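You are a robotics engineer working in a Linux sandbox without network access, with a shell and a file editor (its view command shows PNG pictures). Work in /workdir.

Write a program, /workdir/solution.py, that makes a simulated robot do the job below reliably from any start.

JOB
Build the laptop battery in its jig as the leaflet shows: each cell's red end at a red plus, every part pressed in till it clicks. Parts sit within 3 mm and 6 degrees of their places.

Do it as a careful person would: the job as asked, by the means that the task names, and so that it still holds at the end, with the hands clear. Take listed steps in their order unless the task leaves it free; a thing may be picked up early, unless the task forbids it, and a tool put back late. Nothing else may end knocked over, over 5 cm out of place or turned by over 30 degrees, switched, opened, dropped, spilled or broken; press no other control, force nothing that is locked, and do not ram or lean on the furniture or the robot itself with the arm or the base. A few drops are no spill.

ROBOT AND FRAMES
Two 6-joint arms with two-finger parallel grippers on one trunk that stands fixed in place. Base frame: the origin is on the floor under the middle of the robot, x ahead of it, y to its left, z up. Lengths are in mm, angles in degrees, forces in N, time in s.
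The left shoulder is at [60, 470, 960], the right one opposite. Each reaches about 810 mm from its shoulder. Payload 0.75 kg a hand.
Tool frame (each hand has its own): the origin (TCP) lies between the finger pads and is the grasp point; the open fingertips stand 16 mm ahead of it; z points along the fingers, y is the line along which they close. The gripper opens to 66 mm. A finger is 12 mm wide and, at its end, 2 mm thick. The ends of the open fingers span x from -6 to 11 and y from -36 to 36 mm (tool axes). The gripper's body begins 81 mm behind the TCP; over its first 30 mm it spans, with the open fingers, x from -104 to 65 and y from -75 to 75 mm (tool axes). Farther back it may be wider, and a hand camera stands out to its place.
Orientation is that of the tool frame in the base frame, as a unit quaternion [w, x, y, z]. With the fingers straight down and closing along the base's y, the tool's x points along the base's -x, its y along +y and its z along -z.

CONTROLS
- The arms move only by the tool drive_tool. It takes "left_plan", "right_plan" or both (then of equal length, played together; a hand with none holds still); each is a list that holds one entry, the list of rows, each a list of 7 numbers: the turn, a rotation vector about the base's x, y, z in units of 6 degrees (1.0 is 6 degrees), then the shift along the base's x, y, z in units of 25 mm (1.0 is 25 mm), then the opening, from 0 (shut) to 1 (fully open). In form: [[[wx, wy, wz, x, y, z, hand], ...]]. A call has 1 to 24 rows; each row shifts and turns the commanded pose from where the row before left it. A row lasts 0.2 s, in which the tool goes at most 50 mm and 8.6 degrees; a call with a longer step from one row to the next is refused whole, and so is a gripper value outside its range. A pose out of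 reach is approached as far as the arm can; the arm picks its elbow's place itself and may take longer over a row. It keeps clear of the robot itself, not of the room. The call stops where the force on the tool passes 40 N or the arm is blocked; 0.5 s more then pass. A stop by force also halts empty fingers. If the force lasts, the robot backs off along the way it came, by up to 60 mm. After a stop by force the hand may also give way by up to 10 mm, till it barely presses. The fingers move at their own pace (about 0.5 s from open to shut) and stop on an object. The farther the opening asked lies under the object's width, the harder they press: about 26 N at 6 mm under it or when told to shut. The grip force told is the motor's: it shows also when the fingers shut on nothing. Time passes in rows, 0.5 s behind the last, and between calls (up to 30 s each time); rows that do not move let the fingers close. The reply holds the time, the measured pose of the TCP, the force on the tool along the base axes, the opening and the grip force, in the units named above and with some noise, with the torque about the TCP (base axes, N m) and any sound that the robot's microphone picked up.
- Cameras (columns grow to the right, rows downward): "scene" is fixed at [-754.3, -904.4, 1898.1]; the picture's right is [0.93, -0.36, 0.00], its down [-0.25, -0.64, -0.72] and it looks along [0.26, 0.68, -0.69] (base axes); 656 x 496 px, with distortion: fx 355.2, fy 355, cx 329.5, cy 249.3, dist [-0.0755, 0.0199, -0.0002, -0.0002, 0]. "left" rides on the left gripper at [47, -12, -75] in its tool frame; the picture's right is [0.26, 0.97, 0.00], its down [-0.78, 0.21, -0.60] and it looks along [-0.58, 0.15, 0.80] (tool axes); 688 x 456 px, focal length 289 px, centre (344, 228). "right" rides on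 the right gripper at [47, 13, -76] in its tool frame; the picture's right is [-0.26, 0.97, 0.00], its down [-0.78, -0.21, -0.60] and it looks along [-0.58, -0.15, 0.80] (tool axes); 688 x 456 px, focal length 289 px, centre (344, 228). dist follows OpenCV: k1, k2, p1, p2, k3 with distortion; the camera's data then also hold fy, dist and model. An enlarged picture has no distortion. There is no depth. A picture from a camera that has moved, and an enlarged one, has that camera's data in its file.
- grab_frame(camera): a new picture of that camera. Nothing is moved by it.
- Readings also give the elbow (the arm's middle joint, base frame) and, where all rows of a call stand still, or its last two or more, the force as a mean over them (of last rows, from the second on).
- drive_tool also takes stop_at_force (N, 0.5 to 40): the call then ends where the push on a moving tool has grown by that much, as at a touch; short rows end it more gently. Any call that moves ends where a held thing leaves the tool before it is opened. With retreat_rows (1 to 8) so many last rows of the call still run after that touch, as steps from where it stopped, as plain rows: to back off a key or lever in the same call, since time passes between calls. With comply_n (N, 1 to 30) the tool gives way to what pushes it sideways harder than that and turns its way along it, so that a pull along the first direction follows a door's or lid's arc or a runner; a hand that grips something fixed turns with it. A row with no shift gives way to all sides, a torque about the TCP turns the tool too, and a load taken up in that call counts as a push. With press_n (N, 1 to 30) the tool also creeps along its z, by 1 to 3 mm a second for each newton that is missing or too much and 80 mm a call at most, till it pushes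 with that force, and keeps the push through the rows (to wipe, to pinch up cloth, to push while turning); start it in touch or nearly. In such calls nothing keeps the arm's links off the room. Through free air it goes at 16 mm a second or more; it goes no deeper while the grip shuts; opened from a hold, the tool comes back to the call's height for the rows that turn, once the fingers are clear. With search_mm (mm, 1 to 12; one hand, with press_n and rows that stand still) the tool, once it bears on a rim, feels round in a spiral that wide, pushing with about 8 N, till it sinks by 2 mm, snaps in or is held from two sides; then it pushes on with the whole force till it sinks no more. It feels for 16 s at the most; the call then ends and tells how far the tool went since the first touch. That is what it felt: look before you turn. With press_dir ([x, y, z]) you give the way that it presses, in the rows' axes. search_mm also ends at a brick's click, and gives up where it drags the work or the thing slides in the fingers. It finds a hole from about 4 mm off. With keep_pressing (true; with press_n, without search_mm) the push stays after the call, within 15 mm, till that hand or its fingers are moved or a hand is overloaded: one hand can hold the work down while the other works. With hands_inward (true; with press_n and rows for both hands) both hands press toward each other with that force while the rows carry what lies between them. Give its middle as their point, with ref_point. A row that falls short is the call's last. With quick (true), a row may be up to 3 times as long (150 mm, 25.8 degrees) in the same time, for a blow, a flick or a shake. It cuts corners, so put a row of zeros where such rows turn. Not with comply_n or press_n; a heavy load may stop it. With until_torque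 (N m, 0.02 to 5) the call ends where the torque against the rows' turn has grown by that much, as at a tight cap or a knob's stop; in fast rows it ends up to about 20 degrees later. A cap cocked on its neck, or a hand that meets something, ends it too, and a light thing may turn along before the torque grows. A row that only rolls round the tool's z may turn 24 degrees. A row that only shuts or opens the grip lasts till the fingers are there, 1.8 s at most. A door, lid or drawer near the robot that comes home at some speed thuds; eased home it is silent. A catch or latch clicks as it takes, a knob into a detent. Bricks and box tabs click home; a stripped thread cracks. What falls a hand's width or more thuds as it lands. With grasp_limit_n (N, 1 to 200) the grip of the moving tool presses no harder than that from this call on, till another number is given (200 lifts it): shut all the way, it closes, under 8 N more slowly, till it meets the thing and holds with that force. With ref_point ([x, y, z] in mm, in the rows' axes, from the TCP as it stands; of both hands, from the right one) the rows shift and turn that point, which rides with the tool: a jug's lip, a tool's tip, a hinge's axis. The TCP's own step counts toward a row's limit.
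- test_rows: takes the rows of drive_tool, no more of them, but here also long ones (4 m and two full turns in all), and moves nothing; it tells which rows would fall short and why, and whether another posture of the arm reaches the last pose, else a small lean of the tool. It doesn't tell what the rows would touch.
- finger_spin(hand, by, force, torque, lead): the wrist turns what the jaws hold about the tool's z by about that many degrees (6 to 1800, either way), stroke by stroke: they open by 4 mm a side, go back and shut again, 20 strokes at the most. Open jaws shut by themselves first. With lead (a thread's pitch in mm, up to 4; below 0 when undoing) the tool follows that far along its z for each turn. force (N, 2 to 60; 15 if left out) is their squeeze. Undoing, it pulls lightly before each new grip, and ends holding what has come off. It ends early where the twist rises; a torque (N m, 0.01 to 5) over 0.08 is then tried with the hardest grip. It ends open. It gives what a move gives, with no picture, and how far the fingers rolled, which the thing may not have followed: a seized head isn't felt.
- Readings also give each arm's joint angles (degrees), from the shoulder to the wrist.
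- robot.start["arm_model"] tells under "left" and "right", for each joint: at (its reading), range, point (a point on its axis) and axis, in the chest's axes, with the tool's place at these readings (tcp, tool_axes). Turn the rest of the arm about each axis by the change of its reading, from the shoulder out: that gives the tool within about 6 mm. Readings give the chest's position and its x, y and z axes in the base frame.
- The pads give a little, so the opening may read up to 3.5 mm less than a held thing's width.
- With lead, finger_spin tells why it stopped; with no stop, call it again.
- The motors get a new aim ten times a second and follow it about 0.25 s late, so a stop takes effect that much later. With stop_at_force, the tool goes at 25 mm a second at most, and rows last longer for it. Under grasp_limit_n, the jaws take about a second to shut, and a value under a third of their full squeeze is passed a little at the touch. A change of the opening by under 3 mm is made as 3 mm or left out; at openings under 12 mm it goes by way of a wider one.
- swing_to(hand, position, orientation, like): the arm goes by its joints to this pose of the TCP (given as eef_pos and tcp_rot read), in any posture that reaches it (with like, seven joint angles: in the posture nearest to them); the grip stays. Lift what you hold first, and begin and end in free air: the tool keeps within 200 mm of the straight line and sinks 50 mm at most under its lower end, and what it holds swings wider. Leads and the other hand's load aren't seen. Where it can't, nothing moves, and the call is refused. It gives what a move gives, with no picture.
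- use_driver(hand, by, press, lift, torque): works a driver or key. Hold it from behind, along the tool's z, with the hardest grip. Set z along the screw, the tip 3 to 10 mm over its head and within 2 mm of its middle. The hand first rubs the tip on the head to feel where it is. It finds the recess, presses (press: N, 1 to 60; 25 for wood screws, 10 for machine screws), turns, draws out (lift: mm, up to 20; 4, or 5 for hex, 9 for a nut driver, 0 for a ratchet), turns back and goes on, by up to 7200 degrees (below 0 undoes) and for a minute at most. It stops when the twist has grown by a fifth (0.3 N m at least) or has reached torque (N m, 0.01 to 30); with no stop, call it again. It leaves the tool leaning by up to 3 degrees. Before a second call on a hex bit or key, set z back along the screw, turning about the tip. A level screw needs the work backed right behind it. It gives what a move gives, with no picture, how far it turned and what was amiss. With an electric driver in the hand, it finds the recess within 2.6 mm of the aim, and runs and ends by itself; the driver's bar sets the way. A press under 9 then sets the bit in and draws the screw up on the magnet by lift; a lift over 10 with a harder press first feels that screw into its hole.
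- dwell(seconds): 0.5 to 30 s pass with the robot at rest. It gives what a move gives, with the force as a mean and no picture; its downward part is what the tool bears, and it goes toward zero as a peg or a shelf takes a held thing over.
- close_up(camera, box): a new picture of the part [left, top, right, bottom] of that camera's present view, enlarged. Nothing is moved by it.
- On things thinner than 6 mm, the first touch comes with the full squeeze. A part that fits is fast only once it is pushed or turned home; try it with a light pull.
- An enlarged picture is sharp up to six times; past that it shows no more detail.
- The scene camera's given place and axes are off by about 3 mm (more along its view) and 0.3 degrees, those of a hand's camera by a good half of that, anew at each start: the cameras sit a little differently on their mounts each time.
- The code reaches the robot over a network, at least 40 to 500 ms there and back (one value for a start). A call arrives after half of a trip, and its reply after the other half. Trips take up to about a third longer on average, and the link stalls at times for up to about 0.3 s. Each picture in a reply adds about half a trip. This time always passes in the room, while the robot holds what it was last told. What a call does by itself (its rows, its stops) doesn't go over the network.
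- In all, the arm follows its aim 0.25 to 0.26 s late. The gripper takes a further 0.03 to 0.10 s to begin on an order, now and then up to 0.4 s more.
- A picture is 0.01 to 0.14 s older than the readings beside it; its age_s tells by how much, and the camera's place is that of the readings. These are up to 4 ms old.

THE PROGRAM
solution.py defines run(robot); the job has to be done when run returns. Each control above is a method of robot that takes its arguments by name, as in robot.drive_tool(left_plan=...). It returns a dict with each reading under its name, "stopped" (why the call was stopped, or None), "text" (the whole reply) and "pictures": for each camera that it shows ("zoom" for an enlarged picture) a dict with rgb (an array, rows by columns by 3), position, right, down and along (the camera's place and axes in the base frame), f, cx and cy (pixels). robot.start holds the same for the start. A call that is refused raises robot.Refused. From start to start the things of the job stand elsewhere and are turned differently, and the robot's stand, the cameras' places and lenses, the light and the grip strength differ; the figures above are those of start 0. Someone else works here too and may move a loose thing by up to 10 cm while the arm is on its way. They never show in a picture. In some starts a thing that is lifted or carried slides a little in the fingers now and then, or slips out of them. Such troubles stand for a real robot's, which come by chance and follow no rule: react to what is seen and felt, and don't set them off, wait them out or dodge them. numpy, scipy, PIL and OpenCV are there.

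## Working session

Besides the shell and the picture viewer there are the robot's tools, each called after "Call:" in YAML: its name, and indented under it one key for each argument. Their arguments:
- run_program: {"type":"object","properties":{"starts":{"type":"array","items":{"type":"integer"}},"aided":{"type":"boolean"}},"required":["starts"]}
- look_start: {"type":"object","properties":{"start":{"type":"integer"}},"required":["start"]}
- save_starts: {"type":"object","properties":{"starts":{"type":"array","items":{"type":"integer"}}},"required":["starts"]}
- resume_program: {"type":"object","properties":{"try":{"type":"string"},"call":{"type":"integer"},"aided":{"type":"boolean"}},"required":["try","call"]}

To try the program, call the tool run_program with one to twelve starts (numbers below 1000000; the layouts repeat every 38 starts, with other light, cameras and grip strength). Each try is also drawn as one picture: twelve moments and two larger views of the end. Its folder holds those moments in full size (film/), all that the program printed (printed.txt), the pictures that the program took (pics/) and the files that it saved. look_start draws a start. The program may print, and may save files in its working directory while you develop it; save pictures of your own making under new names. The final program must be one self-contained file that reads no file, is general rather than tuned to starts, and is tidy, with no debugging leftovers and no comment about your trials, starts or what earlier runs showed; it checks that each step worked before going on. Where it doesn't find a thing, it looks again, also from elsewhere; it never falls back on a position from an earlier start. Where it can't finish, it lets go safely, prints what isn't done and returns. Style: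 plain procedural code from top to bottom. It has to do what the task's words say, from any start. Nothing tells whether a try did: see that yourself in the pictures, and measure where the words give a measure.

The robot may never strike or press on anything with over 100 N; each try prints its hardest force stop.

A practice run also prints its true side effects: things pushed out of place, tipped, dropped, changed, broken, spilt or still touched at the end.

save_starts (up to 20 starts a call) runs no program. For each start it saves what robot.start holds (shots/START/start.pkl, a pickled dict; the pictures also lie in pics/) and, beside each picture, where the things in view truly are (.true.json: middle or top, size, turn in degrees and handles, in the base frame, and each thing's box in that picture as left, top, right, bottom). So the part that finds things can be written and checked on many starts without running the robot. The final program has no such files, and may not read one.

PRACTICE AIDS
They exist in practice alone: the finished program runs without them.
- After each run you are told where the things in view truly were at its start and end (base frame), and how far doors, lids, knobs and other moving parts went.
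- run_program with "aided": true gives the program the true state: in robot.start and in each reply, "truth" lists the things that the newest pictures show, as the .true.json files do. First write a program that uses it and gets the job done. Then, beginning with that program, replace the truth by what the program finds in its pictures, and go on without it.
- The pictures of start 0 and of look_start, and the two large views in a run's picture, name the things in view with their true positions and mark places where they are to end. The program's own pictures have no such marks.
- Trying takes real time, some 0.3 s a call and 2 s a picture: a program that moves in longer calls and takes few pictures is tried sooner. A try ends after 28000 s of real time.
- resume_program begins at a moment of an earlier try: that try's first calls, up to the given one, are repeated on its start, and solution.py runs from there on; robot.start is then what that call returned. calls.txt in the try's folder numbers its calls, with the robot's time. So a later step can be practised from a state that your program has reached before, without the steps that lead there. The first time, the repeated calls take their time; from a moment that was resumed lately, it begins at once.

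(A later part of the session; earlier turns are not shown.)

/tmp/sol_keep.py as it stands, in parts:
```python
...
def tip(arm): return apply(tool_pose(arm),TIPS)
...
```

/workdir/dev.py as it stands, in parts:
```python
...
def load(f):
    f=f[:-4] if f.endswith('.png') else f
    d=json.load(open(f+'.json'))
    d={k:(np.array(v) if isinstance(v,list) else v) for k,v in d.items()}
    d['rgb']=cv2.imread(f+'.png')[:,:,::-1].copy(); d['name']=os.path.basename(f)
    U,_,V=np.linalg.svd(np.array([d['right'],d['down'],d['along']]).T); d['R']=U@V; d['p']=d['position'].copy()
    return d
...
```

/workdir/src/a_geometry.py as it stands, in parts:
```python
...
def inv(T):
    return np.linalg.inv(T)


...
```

View /tmp/m.png

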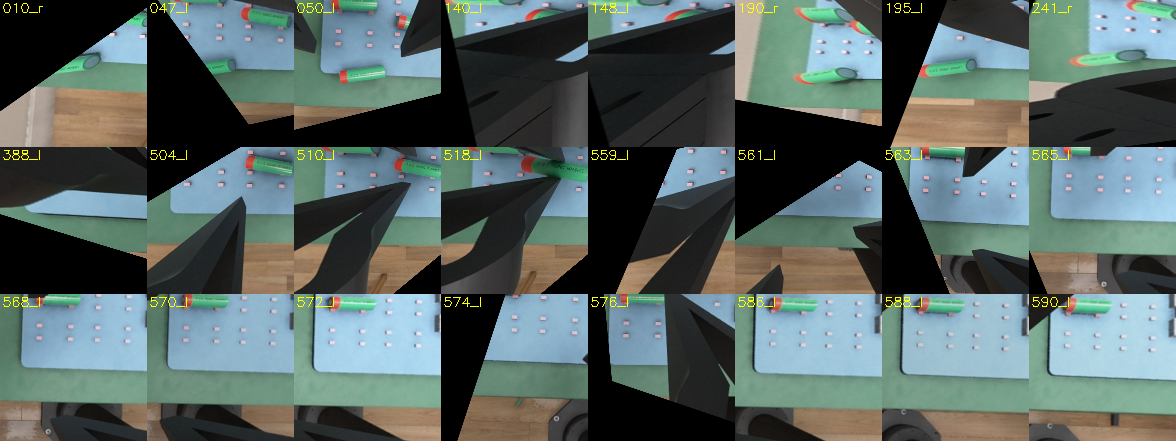

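```bash
cd /workdir && ls runs/053_start1016/film | tr '\n' ' '; cat runs/053_start1016/pics/388_left.json | head -c 600; echo; python - <<'EOF'
import json,glob,numpy as np,cv2
run='/workdir/runs/053_start1016/'
c=json.load(open(run+'pics/000_scene.json')); R=np.array([c['right'],c['down'],c['along']]); K=np.array([[c['f'],0,c['cx']],[0,c.get('fy',c['f']),c['cy']],[0,0,1]])
P=np.array([314,326,757.])
u=cv2.projectPoints((R@(P-c['position']))[None],np.zeros(3),np.zeros(3),K,np.array(c['dist'],float))[0].ravel().astype(int)
L=[]
for f in sorted(glob.glob(run+'film/*.png'))[:12]:
    im=cv2.imread(f); im=cv2.resize(im[u[1]-20:u[1]+20,u[0]-20:u[0]+20],None,fx=5,fy=5,interpolation=cv2.INTER_CUBIC); cv2.putText(im,f.split('/')[-1][:12],(2,12),0,0.45,(0,0,255)); L.append(im)
cv2.imwrite('/tmp/m.png',np.vstack([np.hstack(L[:6]),np.hstack(L[6:12])]))
for f in sorted(glob.glob(run+'pics/*left.json')):
    n=int(f.split('/')[-1][:3]); c=json.load(open(f))
    if 190<n<520:
        A=np.array([c['right'],c['down'],c['along']]).T; M=np.array([[0.26,0.97,0],[-0.78,0.21,-0.6],[-0.58,0.15,0.8]]).T
        Rt=A@np.linalg.inv(M); tip=np.array(c['position'])+Rt@(np.array([0,0,16])-[47,-12,-75]); print(n,tip.round(),round(np.linalg.norm(tip-P)),end=' | ')
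EOF
```

```text
00_0s.png 01_62s.png 02_106s.png 03_185s.png 04_305s.png 05_473s.png 06_652s.png 07_896s.png 08_1108s.png 09_1374s.png 10_1614s.png 11_1888s.png {"position": [272.4, 101.1, 863.0], "right": [-0.5028, 0.8627, -0.0553], "down": [0.4842, 0.3341, 0.8086], "along": [0.7161, 0.3797, -0.5857], "f": 288.8, "cx": 344.0, "cy": 228.0, "age_s": 0.042}
195 [327. 129. 853.] 220 | 197 [318. 116. 831.] 223 | 210 [308. 106. 808.] 226 | 214 [459.  75. 795.] 292 | 222 [459.  76. 762.] 289 | 233 [480.  90. 813.] 293 | 287 [427.  76. 804.] 279 | 318 [313. -20. 837.] 355 | 320 [309. -44. 820.] 375 | 333 [303. -65. 806.] 394 | 337 [400. 105. 795.] 240 | 351 [401. 102. 766.] 240 | 363 [379. 104. 801.] 235 | 367 [418. 107. 788.] 245 | 379 [401.  81. 815.] 266 | 382 [334.  98. 810.] 235 | 384 [376. 137. 814.] 207 | 388 [338. 135. 791.] 196 | 396 [368. 140. 786.] 196 | 400 [425.  -2. 790.] 348 | 408 [426.   2. 760.] 343 | 444 [519. 204. 817.] 246 | 446 [490. 172. 802.] 239 | 450 [523. 235. 794.] 231 | 458 [520. 236. 783.] 226 | 461 [428.  59. 794.] 292 | 470 [429.  58. 764.] 292 | 475 [416.  55. 815.] 295 | 478 [425.  75. 788.] 276 | 501 [411.  60. 815.] 289 | 504 [389. 225. 816.] 139 | 506 [384. 229. 814.] 133 | 510 [391. 251. 788.] 112 | 518 [391. 249. 785.] 113 | 
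```

View /tmp/m.png

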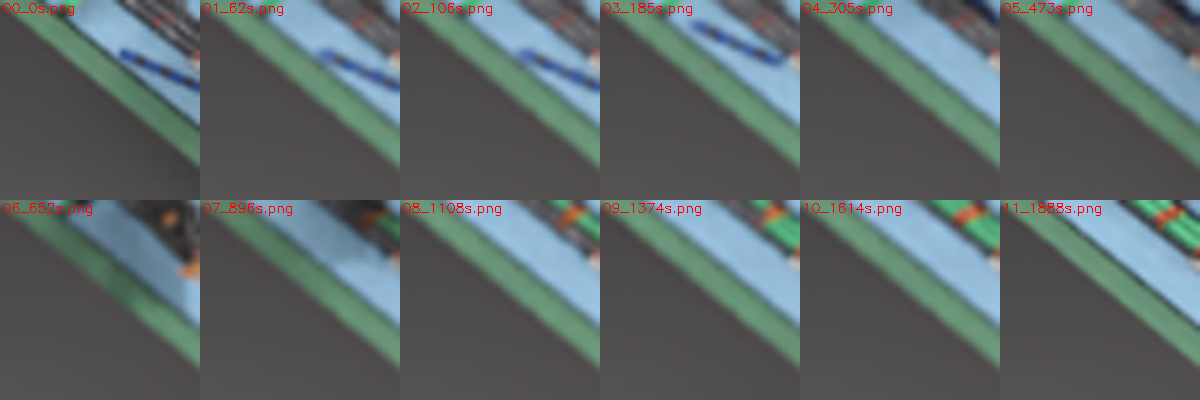

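```bash
cd /workdir && ls && wc -l src/*.py && cat src/g_plan.py
```

```text
ba0.py
ba1.pkl
ba1.py
ba2.pkl
ba2.py
ba3.pkl
ba3.py
build.sh
cams0.pkl
col.py
colsamp.pkl
dev.py
ed.py
final.sh
final_041.py
final_045.py
final_053.py
fing.py
fing2.py
fing3.pkl
fing3.py
fing4.pkl
fing4.py
fric.pkl
geo.py
kin.py
lay.py
lib.py
mdl.py
mont.py
pics
plot.py
pm.py
pm2.py
pm3.py
runs
shots
sm.sh
solution.py
src
src_bak1
src_bak2
src_bak3
src_bak4
src_bak5
src_bak6
src_bak7
src_bak8
start0
t1.py
t10.py
t11.py
t12.py
t13.py
t14.py
t15.py
t16.py
t17.py
t18.py
t19.py
t2.py
t20.py
t21.py
t22.py
t23.py
t24.py
t25.py
t26.py
t27.py
t28.py
t29.py
t3.py
t4.py
t5.py
t6.py
t7.py
t8.py
t9.py
x1.py
x2.py
x3.py
x4.py
x5.py
x6.py
xc.py
xe.py
xlid.py
  182 src/a_geometry.py
  238 src/b_arm.py
  142 src/c_models.py
  153 src/d_vision.py
  268 src/e_look.py
  344 src/f_find.py
  227 src/g_plan.py
  372 src/h_handle.py
   86 src/i_main.py
 2012 total


# ---------------------------------------------------------------- choosing grasps

PAD = np.array([(x, 0, TIP - z) for x in np.arange(-1, 8.1) for z in np.arange(0.25, 7, 0.5)])
HAND_OVER = 3.0                                           # what passing a part to the other hand costs


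def hold_cost(kind, grip, G):
    """How poor these grasps are: little of the pads on the part, far from its middle, or the camera at its end."""
    _, middle, half, _, _ = grip
    area = (np.abs(apply(G, PAD) - middle) <= half).all(-1).sum(-1) / 2
    inside = apply(inv(G), np.vstack([s["corners"] for s in KINDS[kind]["solids"]]))
    fits = (np.abs(inside[..., 0]).max(-1) > 50) & (np.abs(G[:, 1, 2]) < 0.72) | (inside[..., 2].min(-1) > -35)
    end_on = np.clip(np.abs(unit(apply(G, (47, 0, -76)))[:, 1]) - 0.8, 0, 1)
    cost = 3 * np.exp(-area / 14) + (np.linalg.norm(apply(G, TIPS), axis=-1) / 55) ** 2 + 10 * end_on
    return np.where(fits & (area >= 5), cost, np.inf)


def grasps_of(kind):
    """All ways to pinch a part: the tool's poses in the part's frame, the widths, and the costs."""
    if "grasps" not in KINDS[kind]:
        found = []
        for grip in KINDS[kind]["grips"]:
            axis, middle, half, places, depths = grip
            closing = np.eye(3)[axis]
            first = np.roll(np.eye(3), axis - 1, axis=0)
            R = turn(np.radians(np.arange(0, 360, 15))[:, None] * closing) @ first
            R = np.vstack([R, R @ euler("Z", 180)])
            G = np.vstack([frame(R, np.add(middle, (0, y, 0)) + R @ (depth * UP - TIPS))
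                           for y in places for depth in depths])
            if len(KINDS[kind]["same"]) > 2:
                G = G[G[:, 2, 2] < 0]
            cost = hold_cost(kind, grip, G)
            found.append([a[np.isfinite(cost)] for a in (G, np.full(len(G), 2.0 * half[axis]), cost)])
        KINDS[kind]["grasps"] = [np.concatenate(a) for a in zip(*found)]
    return KINDS[kind]["grasps"]


def finger_points(step):
    """Points on the shut hand, dense at the fingertips, and for each the way it goes when the hand opens."""
    fingers = finger_solids(0.1)
    fine, coarse = skin(fingers[::3], step), skin(fingers, 5 * step)
    X = np.vstack([fine[fine[:, 2] > TIP - 18], coarse[coarse[:, 2] <= TIP - 18]])
    body = skin(BODY, 45)
    ways = np.outer(np.r_[np.sign(X[:, 1]), np.zeros(len(body))], (0, 1, 0))
    return np.vstack([X, body]), ways


HAND, OPENS = finger_points(3.0)


def hand_room(T, openings, solids, most=6.0):
    """How far the hand stays from the solids at each of these poses. Its body is given a wider berth."""
    X = HAND + OPENS * (np.broadcast_to(openings, len(T))[:, None, None] / 2 + 0.5)
    berth = np.clip((TIP - 15 - HAND[:, 2]) / 10, 0, 9)
    return (clearance(X @ np.swapaxes(T[:, :3, :3], 1, 2) + T[:, None, :3, 3], solids, most + 9) - berth).min(1)


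def tips_free(T, openings, solids):
    """A quick first test: at which of these poses the fingertips lie outside the solids."""
    sides = np.outer(np.repeat((-1, 1), 3), (0, 1, 0))
    X = np.array([(x, 0, TIP) for x in (-1.5, 3.5, 8.6)] * 2) + sides * (openings[:, None, None] / 2 + 1)
    return clearance(X @ np.swapaxes(T[:, :3, :3], 1, 2) + T[:, None, :3, 3], solids, 1).min(1) > -0.1


def posture_cost(arm, T, away):
    """The cost of standing at these poses, and of standing a little way off them."""
    here, there = (strain(arm, joints_for(arm, pose)) for pose in (T, frame(p=away) @ T))
    return np.maximum(here, there)


def best_few(cost, most):
    order = np.argsort(cost)[:most]
    return order[np.isfinite(cost[order])]


def pick_costs(arm, part, G, widths, hold):
    """The cost of taking the lying part with each grasp, and how wide to open for it."""
    T = part["T"] @ G
    cost, openings = np.full(len(G), np.inf), np.minimum(widths + 12, WIDEST)
    around = scenery(arm, part)
    i = np.flatnonzero((T[:, 2, 2] < -0.3) & tips_free(T, widths, around) & tips_free(T, widths + 5, around))
    cost[i] = posture_cost(arm, T[i], 25 * UP) + 1 + T[i, 2, 2] + 2 * T[i, 2, 1] ** 2
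    i = best_few(cost + hold, 700)
    ground = hand_room(T[i], openings[i], around[:2])
    i, ground = i[ground > -0.1], ground[ground > -0.1]
    checked = np.full(len(G), np.inf)
    for margin in (6, 2.5) if len(i) else ():
        opening = np.minimum(widths[i] + 2 * margin, WIDEST)
        room = np.minimum(hand_room(T[i], opening, around[2:]), hand_room(T[i], widths[i], around[2:]) + 1)
        room = np.minimum(room, hand_room(T[i] @ frame(p=-14 * UP), opening, around[2:]) - 1)
        total = np.where(room > 0, cost[i] + 2 * np.clip(1 - room / 3, 0, 1) + (6 - margin) / 4, np.inf)
        better = total < checked[i]
        checked[i[better]], openings[i[better]] = total[better], opening[better]
    return checked, openings


def place_costs(arm, part, seat, G, widths, hold, spare=0):
    """The cost of putting the part into its seat with each grasp, and the height at which to let go."""
    kind = KINDS[part["kind"]]
    T = seat @ G
    cost, heights = np.full(len(G), np.inf), np.zeros(len(G))
    around, checked = scenery(arm, part), np.full(len(G), np.inf)
    i = np.flatnonzero((T[:, 2, 2] < -0.3) & tips_free(shifted(T, (kind["drop"] + spare) * UP), widths + 2, around))
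    cost[i] = posture_cost(arm, T[i], (kind["rim"] + 15) * UP) + 1 + T[i, 2, 2]
    i = best_few(cost + hold, 700)
    for height in np.arange(0, kind["drop"] + spare + 0.1) if len(i) else ():
        raised = shifted(T[i], height * UP)
        room = np.minimum(hand_room(raised, widths[i] - 1, around), hand_room(raised, widths[i] + 3, around))
        total = cost[i] + np.clip(1 - room / 1.5, 0, 1) + 0.25 * height + 0.4 * (height > 0)
        total[room <= 0.3] = np.inf
        better = total < checked[i]
        checked[i[better]], heights[i[better]] = total[better], height
    return checked, heights


def sharing_costs(grasp, width, G, widths):
    """The cost of the other hand's holding the part by each of G while one hand has it by grasp."""
    cost = np.full(len(G), np.inf)
    T = inv(grasp) @ G
    i = np.flatnonzero(T[:, 2, 2] < 0.55)
    if len(i):
        hand = finger_solids(width) + finger_solids(min(width + 12, WIDEST)) + BODY
        room = hand_room(T[i], np.minimum(widths[i] + 12, WIDEST), hand, 14)
        cost[i] = np.where(room > 4, HAND_OVER + 1.5 * np.clip(1 - room / 14, 0, 1) + np.clip(T[i, 2, 2], 0, 1), np.inf)
    return cost


def meeting(part, giver, given, taker, taken):
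    """The cost and the part's pose of a place where both hands can hold it by these grasps, low over the table."""
    R = Rotation.random(5000, random_state=0).as_matrix()
    downs = np.maximum((R @ given[:3, 2])[:, 2], (R @ taken[:3, 2])[:, 2])
    across = np.sign(giver["shoulder"][1]) * (R @ (taken[:3, 2] - given[:3, 2]))[:, 1]
    R = R[(downs < 0.1) & (across > 0)]
    base = base_pose(giver)
    spots = [(*apply(base, (x, y, 0))[:2], z) for x in (330, 400, 470) for y in (-90, 0, 90) for z in (65, 95, 135)]
    T = np.vstack([frame(R, spot) for spot in spots])
    kind, around = KINDS[part["kind"]], scenery(giver, part)
    cost = T[:, 2, 3] / 100 + 0.6 * (np.abs(T[:, 0, 3] - 9) < 60) * (np.abs(T[:, 1, 3]) < 150)
    cost[T[:, 2, 3] - np.abs(T[:, 2, :3]) @ kind["half"] < 30] = np.inf
    for arm, G in ((giver, given), (taker, taken)):
        i = np.flatnonzero(np.isfinite(cost))
        cost[i] += posture_cost(arm, T[i] @ G, -50 * (T[i] @ G)[:, :3, 2]) if len(i) else 0
    i = best_few(cost, 150)
    for G in (given, taken) if len(i) else ():
        cost[i[hand_room(T[i] @ G, 40, around, 15) < 12]] = np.inf
    cost[i[clearance(apply(T[i], skin(kind["solids"], 15)), around, 20).min(1) < 18]] = np.inf
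    i = i[np.argmin(cost[i])] if len(i) else 0
    return cost[i], T[i]


def spread_out(G, cost, most):
    """The cheapest grasps that differ clearly from each other."""
    chosen = []
    for i in best_few(cost, 400):
        if len(chosen) < most and all(np.dot(gap(G[i], G[j]), (1 / 20, 1 / 40)) > 1 for j in chosen):
            chosen.append(i)
    return chosen


def plan(arms, part, seat, shunned, most_passes=2):
    """The cheapest way to bring a part to its seat: its cost, and a list of holds that is empty if there is no way.

    Holds like those in shunned cost more."""
    same = KINDS[part["kind"]]["same"]
    G, widths, hold = grasps_of(part["kind"])
    G, widths, hold = (same[:, None] @ G).reshape(-1, 4, 4), np.tile(widths, len(same)), np.tile(hold, len(same))

    def link(arm, i, **more):
        return {"arm": arm, "grasp": G[i], "width": widths[i], **more}

    holds, ends, firsts, routes = {}, {}, [], []
    for arm in arms:
        hand = arm["hand"]
        holds[hand] = hold + sum(2.0 * (np.dot((1 / 8, 1 / 20), gap(bad["grasp"], G)) < 1)
                                 for bad in shunned if bad["arm"] is arm)
        seating = place_costs(arm, part, seat, G, widths, holds[hand])[0]
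        ends[hand] = holds[hand] + np.tile(seating.reshape(len(same), -1).min(0), len(same))
        if arm["holds"] is part:
            first = {"arm": arm, "grasp": inv(arm["grasp"]), "width": arm["pinch"]}
            firsts.append((0.0, first))
            routes.append((placing(arm, seat)[0], [first]))
        elif arm["other"]["holds"] is not part:
            cost, openings = pick_costs(arm, part, G, widths, holds[hand])
            i = np.argmin(cost + ends[hand])
            routes.append((cost[i] + ends[hand][i], [link(arm, i, opening=openings[i])]))
            cost += holds[hand]
            firsts += [(cost[i], link(arm, i, opening=openings[i])) for i in spread_out(G, cost, 8)]
    best = min(routes, key=lambda route: route[0])
    for passes in range(1, most_passes + 1):
        routes = []
        for cost, first in firsts:
            arm, other = first["arm"], first["arm"]["other"]
            if cost + passes * (HAND_OVER + 1) >= best[0]:
                continue
            if passes == 1:
                total, i = np.full(len(G), np.inf), best_few(ends[other["hand"]], 1200)
                sharing = sharing_costs(first["grasp"], first["width"], G[i], widths[i])
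                total[i] = cost + ends[other["hand"]][i] + sharing
                routes += [(total[j], [first, link(other, j)]) for j in spread_out(G, total, 3)]
                continue
            i = best_few(holds[other["hand"]] + np.random.default_rng(0).random(len(G)), 900)
            middle = cost + holds[other["hand"]][i] + sharing_costs(first["grasp"], first["width"], G[i], widths[i])
            i, middle = i[np.isfinite(middle)], middle[np.isfinite(middle)]
            for last in spread_out(G, ends[arm["hand"]], 3) if len(i) else ():
                total = middle + ends[arm["hand"]][last] + sharing_costs(G[last], widths[last], G[i], widths[i])
                routes += [(total[j], [first, link(other, i[j]), link(arm, last)]) for j in best_few(total, 1)]
        for cost, route in sorted(routes, key=lambda route: route[0])[:14]:
            for a, b in zip(route, route[1:]):
                if cost + 0.65 < best[0]:
                    extra, b["meeting"] = meeting(part, a["arm"], a["grasp"], b["arm"], b["grasp"])
                    cost += extra
                else:
                    cost = np.inf
            best = min(best, (cost, route), key=lambda route: route[0])
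    trace("plan", part, best)
    return best if np.isfinite(best[0]) else (np.inf, [])


def placing(arm, seat):
    """For the part as it is held: the cost of seating it, which way round it goes in, and the height of release."""
    same = KINDS[arm["holds"]["kind"]]["same"]
    G, widths = same @ inv(arm["grasp"]), np.full(len(same), arm["pinch"])
    cost, heights = place_costs(arm, arm["holds"], seat, G, widths, 0, 2)
    i = np.argmin(cost + gap(tool_pose(arm), seat @ G)[1] / 300)
    return cost[i], seat @ same[i], heights[i]
```

```bash
cd /workdir && cat src/h_handle.py src/i_main.py
```

```text
# ---------------------------------------------------------------- taking, passing and seating a part

# Ways in which a part may have slid in the fingers: from which grasp, degrees, mm, draws to search, handicap.
CARRIED = (("first_grasp", (2, 3, 1.5), (1, 0.4, 0.7), 600, 0), ("grasp", (3, 12, 3), (4, 0.6, 4), 900, 0.11),
           ("grasp", (4, 30, 4), (10, 0.8, 10), 4000, 0.18))
LOWERED = (("grasp", 0.4, 0.25, 0, 0), ("grasp", (1, 14, 1), 0.4, 1500, 0.16))


def has_hold(arm):
    return abs(arm["width"] - arm["pinch"] + 1) < max(2.2, 0.2 * arm["pinch"])


def shut_on(robot, arm, part, hold):
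    """Shut the fingers on a part, which the hold's grasp centres between them. Tells whether they have it."""
    set_fingers(robot, arm, 0)
    arm["pinch"] = hold["width"]
    if not has_hold(arm):
        return False
    meant, grasp = inv(hold["grasp"]), inv(tool_pose(arm)) @ part["T"]
    slip = numbers_of(grasp @ inv(meant)) * (0, 1, 0, 1, 0, 1)
    arm["holds"], arm["grasp"] = part, pose_of(slip) @ meant
    arm["grasp"][[0, 2], 3] = grasp[[0, 2], 3]
    arm["first_grasp"], arm["drifts"] = arm["grasp"], []
    part["cov"], part["pushed"] = None, False
    return True


def let_go(robot, arm, way):
    """Open the fingers a little and draw the hand away by this much."""
    arm["holds"] = None
    set_fingers(robot, arm, arm["width"] + 4)
    move(robot, arm, shifted(tool_pose(arm), way), 8)


def put_down(robot, arm, margin=25.0):
    """Lay what the hand holds on a free place of the board, feeling its way down from this much above it."""
    R = (euler("Z", np.arange(0, 360, 30)[:, None])[:, None] @ DOWN @ euler("Y", np.arange(-60, 61, 15)[:, None]))
    T = frame(R.reshape(-1, 3, 3))
    load, points = skin(load_solids(arm), 9), hand_points(arm)
    lowest, middle = apply(T, points)[..., 2].min(1), apply(T, arm["grasp"][:3, 3])
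    T[:, :3, 3] = np.c_[-middle[:, :2], 1 - lowest]
    fall = middle[:, 2] - lowest
    spots = [(x, y, 0) for x in (-70, 0, 100, 140) for y in range(-280, 281, 40)]
    T = np.vstack([shifted(T, spot) for spot in spots])
    cost = posture_cost(arm, T, margin * UP) + np.tile(fall, len(spots)) / 4 + gap(tool_pose(arm), T)[0] / 200
    park(robot, arm["other"])
    around = surroundings(arm)[2:]
    free = (T[i] for i in best_few(cost, 1500)
            if clearance(apply(T[i], load), around, 20).min() > 15 and clearance(apply(T[i], points), around).min() > 6)
    for goal in itertools.islice(free, 8):
        if travel(robot, arm, joints_for(arm, shifted(goal, margin * UP))):
            break
    else:
        goal = shifted(tool_pose(arm), (1 - apply(tool_pose(arm), points)[:, 2].min()) * UP)
    for _ in range(3):
        if not move(robot, arm, goal, 6, stop_at_force=15):
            break
    trace("put down", tool_pose(arm)[:3, 3], goal[:3, 3])
    let_go(robot, arm, 30 * UP)


def check_hold(robot, arm, slides=CARRIED):
    """See how the part sits in the fingers. Tells the view, or None if the hand no longer has the part.

    The more it would have to have slid since it was taken, the better the picture must bear that out."""
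    part, view, best, paints = arm["holds"], look(robot, arm), None, []
    if arm["width"] < 2 * KINDS[part["kind"]]["half"].min() - 6:
        arm["holds"] = None
        return None
    for start, degrees, mm, tries, handicap in slides:
        to_part = inv(arm[start]) @ frame(p=TIPS - 3 * UP)
        R, A = to_part[:3, :3], np.eye(6)
        A[:3, :3], A[3:, 3:], A[3:, :3] = R, R, np.cross(to_part[:3, 3], R.T).T
        cov = A @ doubt(degrees, mm) @ A.T
        found = fit_part(part["kind"], [view], tool_pose(arm) @ arm[start], cov, others(arm, part), tries)
        trace("held", arm, view, found, start)
        paints.append(found["paint"])
        score = (found["share"] * found["seen"] + 8) / (found["seen"] + 20) - handicap - found["surprise"] / 100
        coloured = found["paint"] > (-0.25 if found["share"] > 0.9 and found["seen"] > 60 else 0)
        if coloured and score > (best[0] if best else 0.5 if has_hold(arm) else 0.56):
            best = score, found["T"], start
        if best and best[0] > 0.7:
            break
    if best:
        arm["grasp"] = inv(tool_pose(arm)) @ best[1]
        arm["first_grasp"] = arm[best[2]]
        arm["pinch"] = arm["pinch"] if has_hold(arm) else arm["width"] + 1
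        carry(arm)
        return view
    if has_hold(arm) and (arm["width"] > 1.5 or paints[0] > 0):
        return view
    if arm["width"] > 1.5:
        put_down(robot, arm, 25 + KINDS[part["kind"]]["half"][1])
    arm["holds"] = None
    return None


def lift(robot, arm, pose):
    """Lift the held part from this pose. Near an edge, over which it could fall, it is carried inward as it rises."""
    part, points, around = arm["holds"], hand_points(arm), scenery(arm)[1:]
    here, margin = part["T"][:3, 3], 50 if part["kind"] == "cell" else 10
    inward = np.clip(here, (margin - 105, margin - 330, -np.inf), (np.inf, 330 - margin, np.inf)) - here
    far, top = np.linalg.norm(inward), (28 - ground_level(here)) * UP
    ways = itertools.product((7, 14, 22, 30), (0, 30, -30), (1, 0.6)) if far > 8 else ()
    for rise, veer, share in sorted(ways, key=lambda way: way[0] + abs(way[1]) / 10 + far * (1 - way[2]) / 4):
        low, end = shifted(pose, rise * UP), shifted(pose, euler("Z", veer) @ inward * share + top)
        way = between(low, end, np.linspace(0, 1, 16))
        if clearance(apply(way, points), around).min() > 4 and np.isfinite(strain(arm, joints_for(arm, way))).all():
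            trace("inward", here, inward * share, rise)
            follow(robot, arm, np.vstack([line(arm, tool_pose(arm), low, 8), line(arm, low, end, 12)]))
            return
    move(robot, arm, shifted(pose, 28 * UP), 8)


def pick(robot, arm, part, hold):
    """Take a lying part. Tells whether the hand has it afterwards."""
    cov, part["cov"] = part["cov"], None
    park(robot, arm["other"])
    set_fingers(robot, arm, hold["opening"])
    if not travel(robot, arm, joints_for(arm, backed(part["T"] @ hold["grasp"], 35))):
        return False
    view = look(robot, arm)
    found = fit_part(part["kind"], [view], part["T"], cov + doubt(0.6, 0.7), others(arm, part))
    trace("pick", arm, view, found, part)
    if found["seen"] > 20 and (found["share"] < 0.5 or found["paint"] < 0 or found["surprise"] > 20):
        return False
    part["T"] = found["T"]
    goal = part["T"] @ hold["grasp"]
    move(robot, arm, backed(goal, 22))
    play = settle(robot, arm, backed(goal, 8), goal, 0.9)
    thin = hand_room(goal[None], hold["opening"], scenery(arm)[:2])[0] < 1.6
    swing(robot, arm, joints_for(arm, shifted(goal, -1.5 * thin * UP)), play)
    if not shut_on(robot, arm, part, hold):
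        trace("missed", arm["width"])
        set_fingers(robot, arm, max(hold["opening"], arm["width"] + 5))
        move(robot, arm, backed(goal, 35), 10)
        return False
    lift(robot, arm, goal)
    return check_hold(robot, arm) is not None


def hand_over(robot, giver, hold):
    """Pass the part to the other hand. Tells whether that hand has it afterwards."""
    taker, part = giver["other"], giver["holds"]
    park(robot, taker)
    arrived = travel(robot, giver, joints_for(giver, hold["meeting"] @ inv(giver["grasp"])))
    if not check_hold(robot, giver) or not arrived:
        return False
    set_fingers(robot, taker, hold["width"] + 12)
    if not travel(robot, taker, joints_for(taker, backed(part["T"] @ hold["grasp"], 55))):
        return False
    seen = part["T"]
    for mm in (25, 20):
        view = look(robot, taker)
        found = fit_part(part["kind"], [view], part["T"], doubt(1.5, 1.5), others(taker, part))
        trace("offer", taker, view, found, part)
        seen = found["T"] if found["share"] > 0.55 else seen
        move(robot, taker, backed(seen @ hold["grasp"], mm))
    goal = seen @ hold["grasp"]
    play = settle(robot, taker, backed(goal, 10), goal, 1.0)
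    swing(robot, taker, joints_for(taker, goal), play)
    for _ in range(3):
        trace("taker off", (inv(goal) @ tool_pose(taker))[:3, 3])
        if gap(tool_pose(taker), goal)[0] > 2:
            move(robot, taker, goal)
    part["T"] = seen
    leaver = giver if has_hold(giver) and shut_on(robot, taker, part, hold) else taker
    leaver["holds"] = None
    set_fingers(robot, leaver, max(leaver["width"], hold["width"] * (leaver is taker)) + 13)
    move(robot, leaver, backed(tool_pose(leaver), 55), 10)
    park(robot, leaver)
    return check_hold(robot, leaver["other"]) is not None and leaver is giver


def shell_pose(arm, view):
    """The shell has a little play in its jig: where this view shows it."""
    covered = {**view, "covers": view["covers"] + FIXTURES[1:] + placed(arm["parts"])}
    found = fit(SHELL, [covered], np.eye(4), doubt((0.05, 0.05, 0.3), (0.7, 0.7, 0.1)), 0)
    trace("shell", found)
    return found["T"] if found["share"] > 0.55 and found["seen"] > 60 else np.eye(4)


def push_home(robot, arm, q, play, most):
    """Push down firmly, and harder until it clicks, then ease off. Tells whether it clicked under the push."""
    clicks = arm["clicks"]
    for force in np.arange(5, most + 1, 4.5):
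        stopped = swing(robot, arm, q, play + pushing(arm, q, force))
        trace("push", arm, force)
        if stopped or arm["force"][2] > 33 or arm["clicks"] > clicks and force >= 14:
            break
    clicked = arm["clicks"] > clicks
    swing(robot, arm, q, play)
    return clicked


def way_in(arm, seat, drop):
    """The held part's poses on its way into a seat. One that fits closely is set against its stop one end first."""
    kind = KINDS[arm["holds"]["kind"]]
    rim, tuck, foot = kind["rim"], kind.get("tuck", 0), seat[:3, 3] - kind["half"][2] * UP
    end = -np.sign(foot[1]) if abs(foot[1]) > 50 else np.copysign(1, (seat @ inv(arm["grasp"]))[1, 3] - foot[1])

    def pose(height, along, slope):
        tilt = turn((-end * slope / (2 * kind["half"][1]), 0, 0))
        return frame(tilt, foot + (0, end * along * (tuck > 0), height + slope / 2)) @ shifted(seat, -foot)

    middle = pose(rim - 2 - tuck / 2, 1.8, tuck / 2) if tuck else pose((rim + drop) / 2, 0, 0)
    bottom = pose(drop - 1.5 * (drop == 0), 0.5, 0)
    return np.array([pose(rim + 12, -3.5, tuck), pose(rim + 2, -3.5, tuck), middle, bottom])


def insert(robot, arm, seat, aside):
    """Lower the held part into its seat and let go. Tells whether it went in; if not, it is kept in the hand.

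    The aim makes up for what the hand drifted sideways when it lowered this part before."""
    part, kind, clicks = arm["holds"], KINDS[arm["holds"]["kind"]], arm["clicks"]
    park(robot, arm["other"])
    _, seat, drop = placing(arm, seat)
    arrived = travel(robot, arm, joints_for(arm, way_in(arm, seat, drop)[0] @ inv(arm["grasp"])))
    view = check_hold(robot, arm)
    if not view or not arrived:
        return False
    if part["proof"] < 1.5 and part["proof"] + way_round(part, [view], others(arm, part)) < -0.5:
        trace("turned round in hand")
        arm["grasp"] = arm["first_grasp"] = arm["grasp"] @ kind["flip"]
        part["proof"] = np.inf
        carry(arm)
        return False
    cost, seat, drop = placing(arm, seat)
    if not np.isfinite(cost) or gap(part["T"], seat)[1] > 60:
        return False
    seat = shell_pose(arm, view) @ seat
    aim = shifted(seat, np.r_[aside, 0] - np.sum(arm["drifts"], 0) / (len(arm["drifts"]) + 1))
    above, ready, midway, bottom = way_in(arm, aim, drop) @ inv(arm["grasp"])
    move(robot, arm, above, 10)
    play = settle(robot, arm, ready, midway, 0.5, kind["half"][1])
    if gap(tool_pose(arm), ready)[0] > 5:
        trace("not ready", gap(tool_pose(arm), ready))
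        return False
    swing(robot, arm, joints_for(arm, midway), play)
    trace("lower", arm, midway, seat)
    arm["drifts"].append((part["T"] - midway @ arm["grasp"])[:3, 3].clip(-3, 3) * (1, "tuck" not in kind, 0))
    swing(robot, arm, joints_for(arm, bottom), play)
    trace("lower", arm, bottom, seat)
    rest(robot, arm)
    if arm["clicks"] == clicks:
        if not check_hold(robot, arm, LOWERED):
            move(robot, arm, above, 8)
            return False
        off = min(misfit(part, shifted(seat, height * UP)) for height in (drop, kind.get("proud", 0)))
        trace("in", off)
        if drop == 0 and off < 5:
            part["pushed"] = push_home(robot, arm, joints_for(arm, shifted(bottom, 1.5 * UP)), play, 24)
        if off > 3.5 and arm["clicks"] == clicks:
            move(robot, arm, shifted(tool_pose(arm), (above[2, 3] - tool_pose(arm)[2, 3]) * UP), 6)
            return False
    let_go(robot, arm, 25 * UP)
    part["T"] = seat
    return True


# ---------------------------------------------------------------- pressing and sliding with the fingertips

PLACES = np.array([0, -0.35, 0.35, -0.7, 0.7])            # where along a part they may touch it


def fingertip_poses(part, spots):
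    """For each spot the poses, leaning every way and square to a part, that put the fingertips' lowest edge there."""
    heading = euler("Z", np.degrees(np.arctan2(-part["T"][0, 1], part["T"][1, 1])))
    leans = [(a, b) for a in range(-50, 51, 10) for b in range(-50, 51, 10)]
    R = (heading @ euler("XY", leans)[:, None] @ euler("Z", np.arange(0, 360, 90)[:, None]) @ DOWN).reshape(-1, 3, 3)
    lowest = TIPS + np.outer(np.clip(-R[:, 2, 0] * 40, -5, 5), (1, 0, 0))
    return np.array([frame(R, spot - (R @ lowest[..., None])[..., 0]) for spot in spots])


def touch(robot, arms, T, cost, is_clear):
    """Bring the shut fingers of either hand down to the cheapest of these poses that is clear.

    Tells the arm, the tool's pose and the joints' play, or None if none can be reached."""
    costs = np.array([cost + 4 * (1 + T[:, 2, 2]) + posture_cost(arm, T, 20 * UP)
                      + np.abs(joints_for(arm, T) - arm["q"]).sum(1) / 150 for arm in arms])
    choices = ((arms[k // len(T)], T[k % len(T)]) for k in best_few(costs.ravel(), 200))
    arm, goal = next((choice for choice in choices if is_clear(*choice)), (None, None))
    if not arm:
        return None
    park(robot, arm["other"])
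    set_fingers(robot, arm, 0)
    if not travel(robot, arm, joints_for(arm, shifted(goal, 20 * UP))):
        return None
    look(robot, arm)
    play = settle(robot, arm, shifted(goal, 5 * UP), goal, 0.7)
    swing(robot, arm, joints_for(arm, goal), play)
    trace("touch", arm, apply(goal, TIPS))
    return arm, goal, play


def press(robot, arms, part, along, most):
    """Press a part that lies in its seat, about so far along it, until it clicks."""
    half, P = KINDS[part["kind"]]["half"], part["T"]
    T = fingertip_poses(part, apply(P, np.outer(PLACES, (0, half[1], 0))) + half[2] * UP)
    slant, lengthwise = np.abs(T[..., 2, 0]), np.abs(T[..., :3, 0] @ P[:3, 1])
    cost = 8 * np.abs(PLACES - along)[:, None] + slant + 3 * (half[0] < 12) * (slant + lengthwise)
    clicks, around = clicks_heard(arms), scenery(arms[0], part)
    touching = touch(robot, arms, T.reshape(-1, 4, 4), cost.ravel(),
                     lambda _, pose: hand_room(shifted(pose, UP)[None], 0, around)[0] > 0.3)
    part["cov"] = None
    if touching:
        arm, goal, play = touching
        if clicks_heard(arms) == clicks:
            push_home(robot, arm, joints_for(arm, goal), play, most)
        move(robot, arm, shifted(goal, 25 * UP), 10)


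def pushed(part, point, shift):
    """The poses that a lying part goes through while it is pushed along the table at a point of its own."""
    poses, spread = [part["T"]], KINDS[part["kind"]]["half"][1] ** 2 / 3
    step = 5 * unit(shift)
    for _ in range(round(np.linalg.norm(shift) / 5)):
        T = poses[-1]
        swerve = np.cross(UP, T[:3, :3] @ point)
        spin = swerve @ step / (spread + swerve @ swerve)
        poses.append(frame(turn(spin * UP) @ T[:3, :3], T[:3, 3] + step - spin * swerve))
    return np.array(poses[1:])


def pulls(arms, part, seat):
    """The ways to draw a part sideways to a free place, best first: where it is hooked, the shift, its pose then."""
    P, kind, around = part["T"], KINDS[part["kind"]], scenery(arms[0], part)[2:]
    half, body, found = kind["half"], skin(kind["solids"], 12), []
    room = min(clearance(apply(P, body), around).min() - 0.5, 8)
    ways = [way for way in np.outer((1, -1), unit(np.cross(UP, P[:3, 1]))) if way[0] < 0.3]
    for way, along, far in itertools.product(ways, PLACES, (25, 50, 75)):
        point = np.array([0, along * half[1], 0]) - half[0] * way @ P[:3, :3]
        poses = pushed(part, point, far * way)
        if clearance(apply(poses, body), around).min() >= room:
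            part["T"] = poses[-1]
            reach = min(reach_to(arm, apply(poses[-1], (0, s * half[1] / 2, 0))) for arm in arms for s in (-1, 1))
            cost = min(plan(arms, part, seat, (), 0)[0], 4) + reach / 40 + abs(along)
            found.append((cost, apply(P, point), far * way, poses[-1]))
            part["T"] = P
    return [pull[1:] for pull in sorted(found, key=lambda pull: pull[0])]


def draw_nearer(robot, arms, part, seat):
    """Hook the fingertips behind a part that is out of reach and draw it nearer. Tells whether that could be tried."""
    around, height = scenery(arms[0], part), min(KINDS[part["kind"]]["half"][2] - 1, 5)
    part["cov"] = None
    for point, shift, result in pulls(arms, part, seat):
        way, rise = unit(shift), max(ground_level(point + shift) + height + 2 - point[2], 0)
        T = fingertip_poses(part, [point - back * way - 2 * UP for back in (16, 23, 30)]).reshape(-1, 4, 4)

        def path_from(pose):
            steps = np.arange(5, (point + shift - apply(pose, TIPS)) @ way - 4, 5)
            return shifted(pose, np.outer(steps, way) + np.outer(np.minimum(steps / 25, 1), rise * UP))

        def is_clear(arm, pose):
            return (hand_room(pose[None], 0, placed([part]))[0] > 2
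                    and np.isfinite(strain(arm, joints_for(arm, path_from(pose)))).all()
                    and hand_room(np.array([pose, *path_from(pose)]), 0, around).min() > 0.3)

        touching = touch(robot, arms, T, 2 * np.abs(T[:, :3, 1] @ way), is_clear)
        trace("draw", point, shift, touching is not None)
        if touching:
            arm, goal, _ = touching
            for stretch in np.array_split(joints_for(arm, path_from(goal)), 3):
                follow(robot, arm, stretch)
            part["T"] = result
            trace("drawn", result[:3, 3], apply(tool_pose(arm), TIPS), apply(path_from(goal)[-1], TIPS), arm["force"])
            move(robot, arm, shifted(tool_pose(arm), 30 * UP - 8 * way), 10)
            return True
    return False


# ---------------------------------------------------------------- the job

ASIDES = [(0, 0), (0, 0), (0.7, 0.7), (-0.7, -0.7), (0.7, -0.7), (-0.7, 0.7)]
PRESSES = [(0, 33), (0.7, 33), (-0.7, 33), (0, 42)]       # where along a part, and how hard at most


def build(robot, arms, kind, seat):
    """Bring one part of this kind into its seat and make it click. Tells whether that is done.

    A click that did not come under a push counts only once the fingertips have pressed the part as well. A part that
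    will not click is put in anew, and the other way round unless its print shows that it lay rightly."""
    part, shunned, clicks = None, [], clicks_heard(arms)
    misses = presses = slides = 0
    for _ in range(36):
        holder = next((arm for arm in arms if arm["holds"]), None)
        if not holder:
            clicked, pressed = clicks_heard(arms) > clicks, presses == len(PRESSES)
            laid = part is not None and (clicked or not pressed) and in_seat(robot, arms, part, seat, clicked)
            if not laid:
                part = find_part(robot, arms, kind, seat, (part["T"] if part else seat)[:3, 3])
                if part is None:
                    return False
                laid = misfit(part, seat) < (8 if clicked else 4)
            trace("off", misfit(part, seat), laid, clicked, presses)
            if laid and clicked and (presses or part["pushed"]):
                part["T"], part["seated"] = seat, True
                return True
            if laid and not pressed:
                part["T"] = shifted(seat, np.clip(part["T"][:3, 3] - seat[:3, 3], (-2, -2, 0), (2, 2, 2.5)))
                press(robot, arms, part, *PRESSES[presses])
                presses += 1
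                continue
            if laid and part["proof"] < 1.5:
                part["T"] = part["T"] @ KINDS[kind]["flip"]
        _, route = plan(arms, part, seat, shunned)
        if not route and holder:
            put_down(robot, holder)
        elif not route:
            slides += 1
            if slides > 6 or not draw_nearer(robot, arms, part, seat) and slides > 2:
                return False
        elif not holder:
            if pick(robot, route[0]["arm"], part, route[0]):
                presses, clicks = 0, clicks_heard(arms)
            else:
                shunned.append(route[0])
        elif len(route) > 1:
            if not hand_over(robot, holder, route[1]):
                shunned.append(route[1])
        elif not insert(robot, holder, seat, ASIDES[misses % len(ASIDES)]):
            misses += 1
            if misses % 4 == 0 and holder["holds"]:
                shunned.append(route[0])
                put_down(robot, holder)
    return False


def work(robot, arms, steps):
    """Carry out the steps in their order, striking each off the list once it is done."""
    for arm in arms:
        measure_mount(arm, robot.start["pictures"][arm["hand"]])
    if not all(get_bearings(robot, arm) for arm in arms):
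        print("The jig was not found.")
        return
    search(robot, arms, steps[0][0], np.zeros(3), ())
    while steps and build(robot, arms, *steps[0]):
        trace("=========", steps[0][0], steps[0][1][:3, 3])
        steps.pop(0)


def run(robot):
    arms, parts, steps = [new_arm(robot.start, hand) for hand in ("right", "left")], [], list(STEPS)
    for arm, other in zip(arms, arms[::-1]):
        arm["other"], arm["parts"] = other, parts
    try:
        work(robot, arms, steps)
    except robot.Refused as refusal:
        print("The robot refused a call:", refusal)
    for arm in arms:
        if arm["holds"]:
            put_down(robot, arm)
    for arm in arms:
        park(robot, arm)
    print("Not done: " + ", ".join(kind for kind, _ in steps) if steps else "The battery is built.")
```

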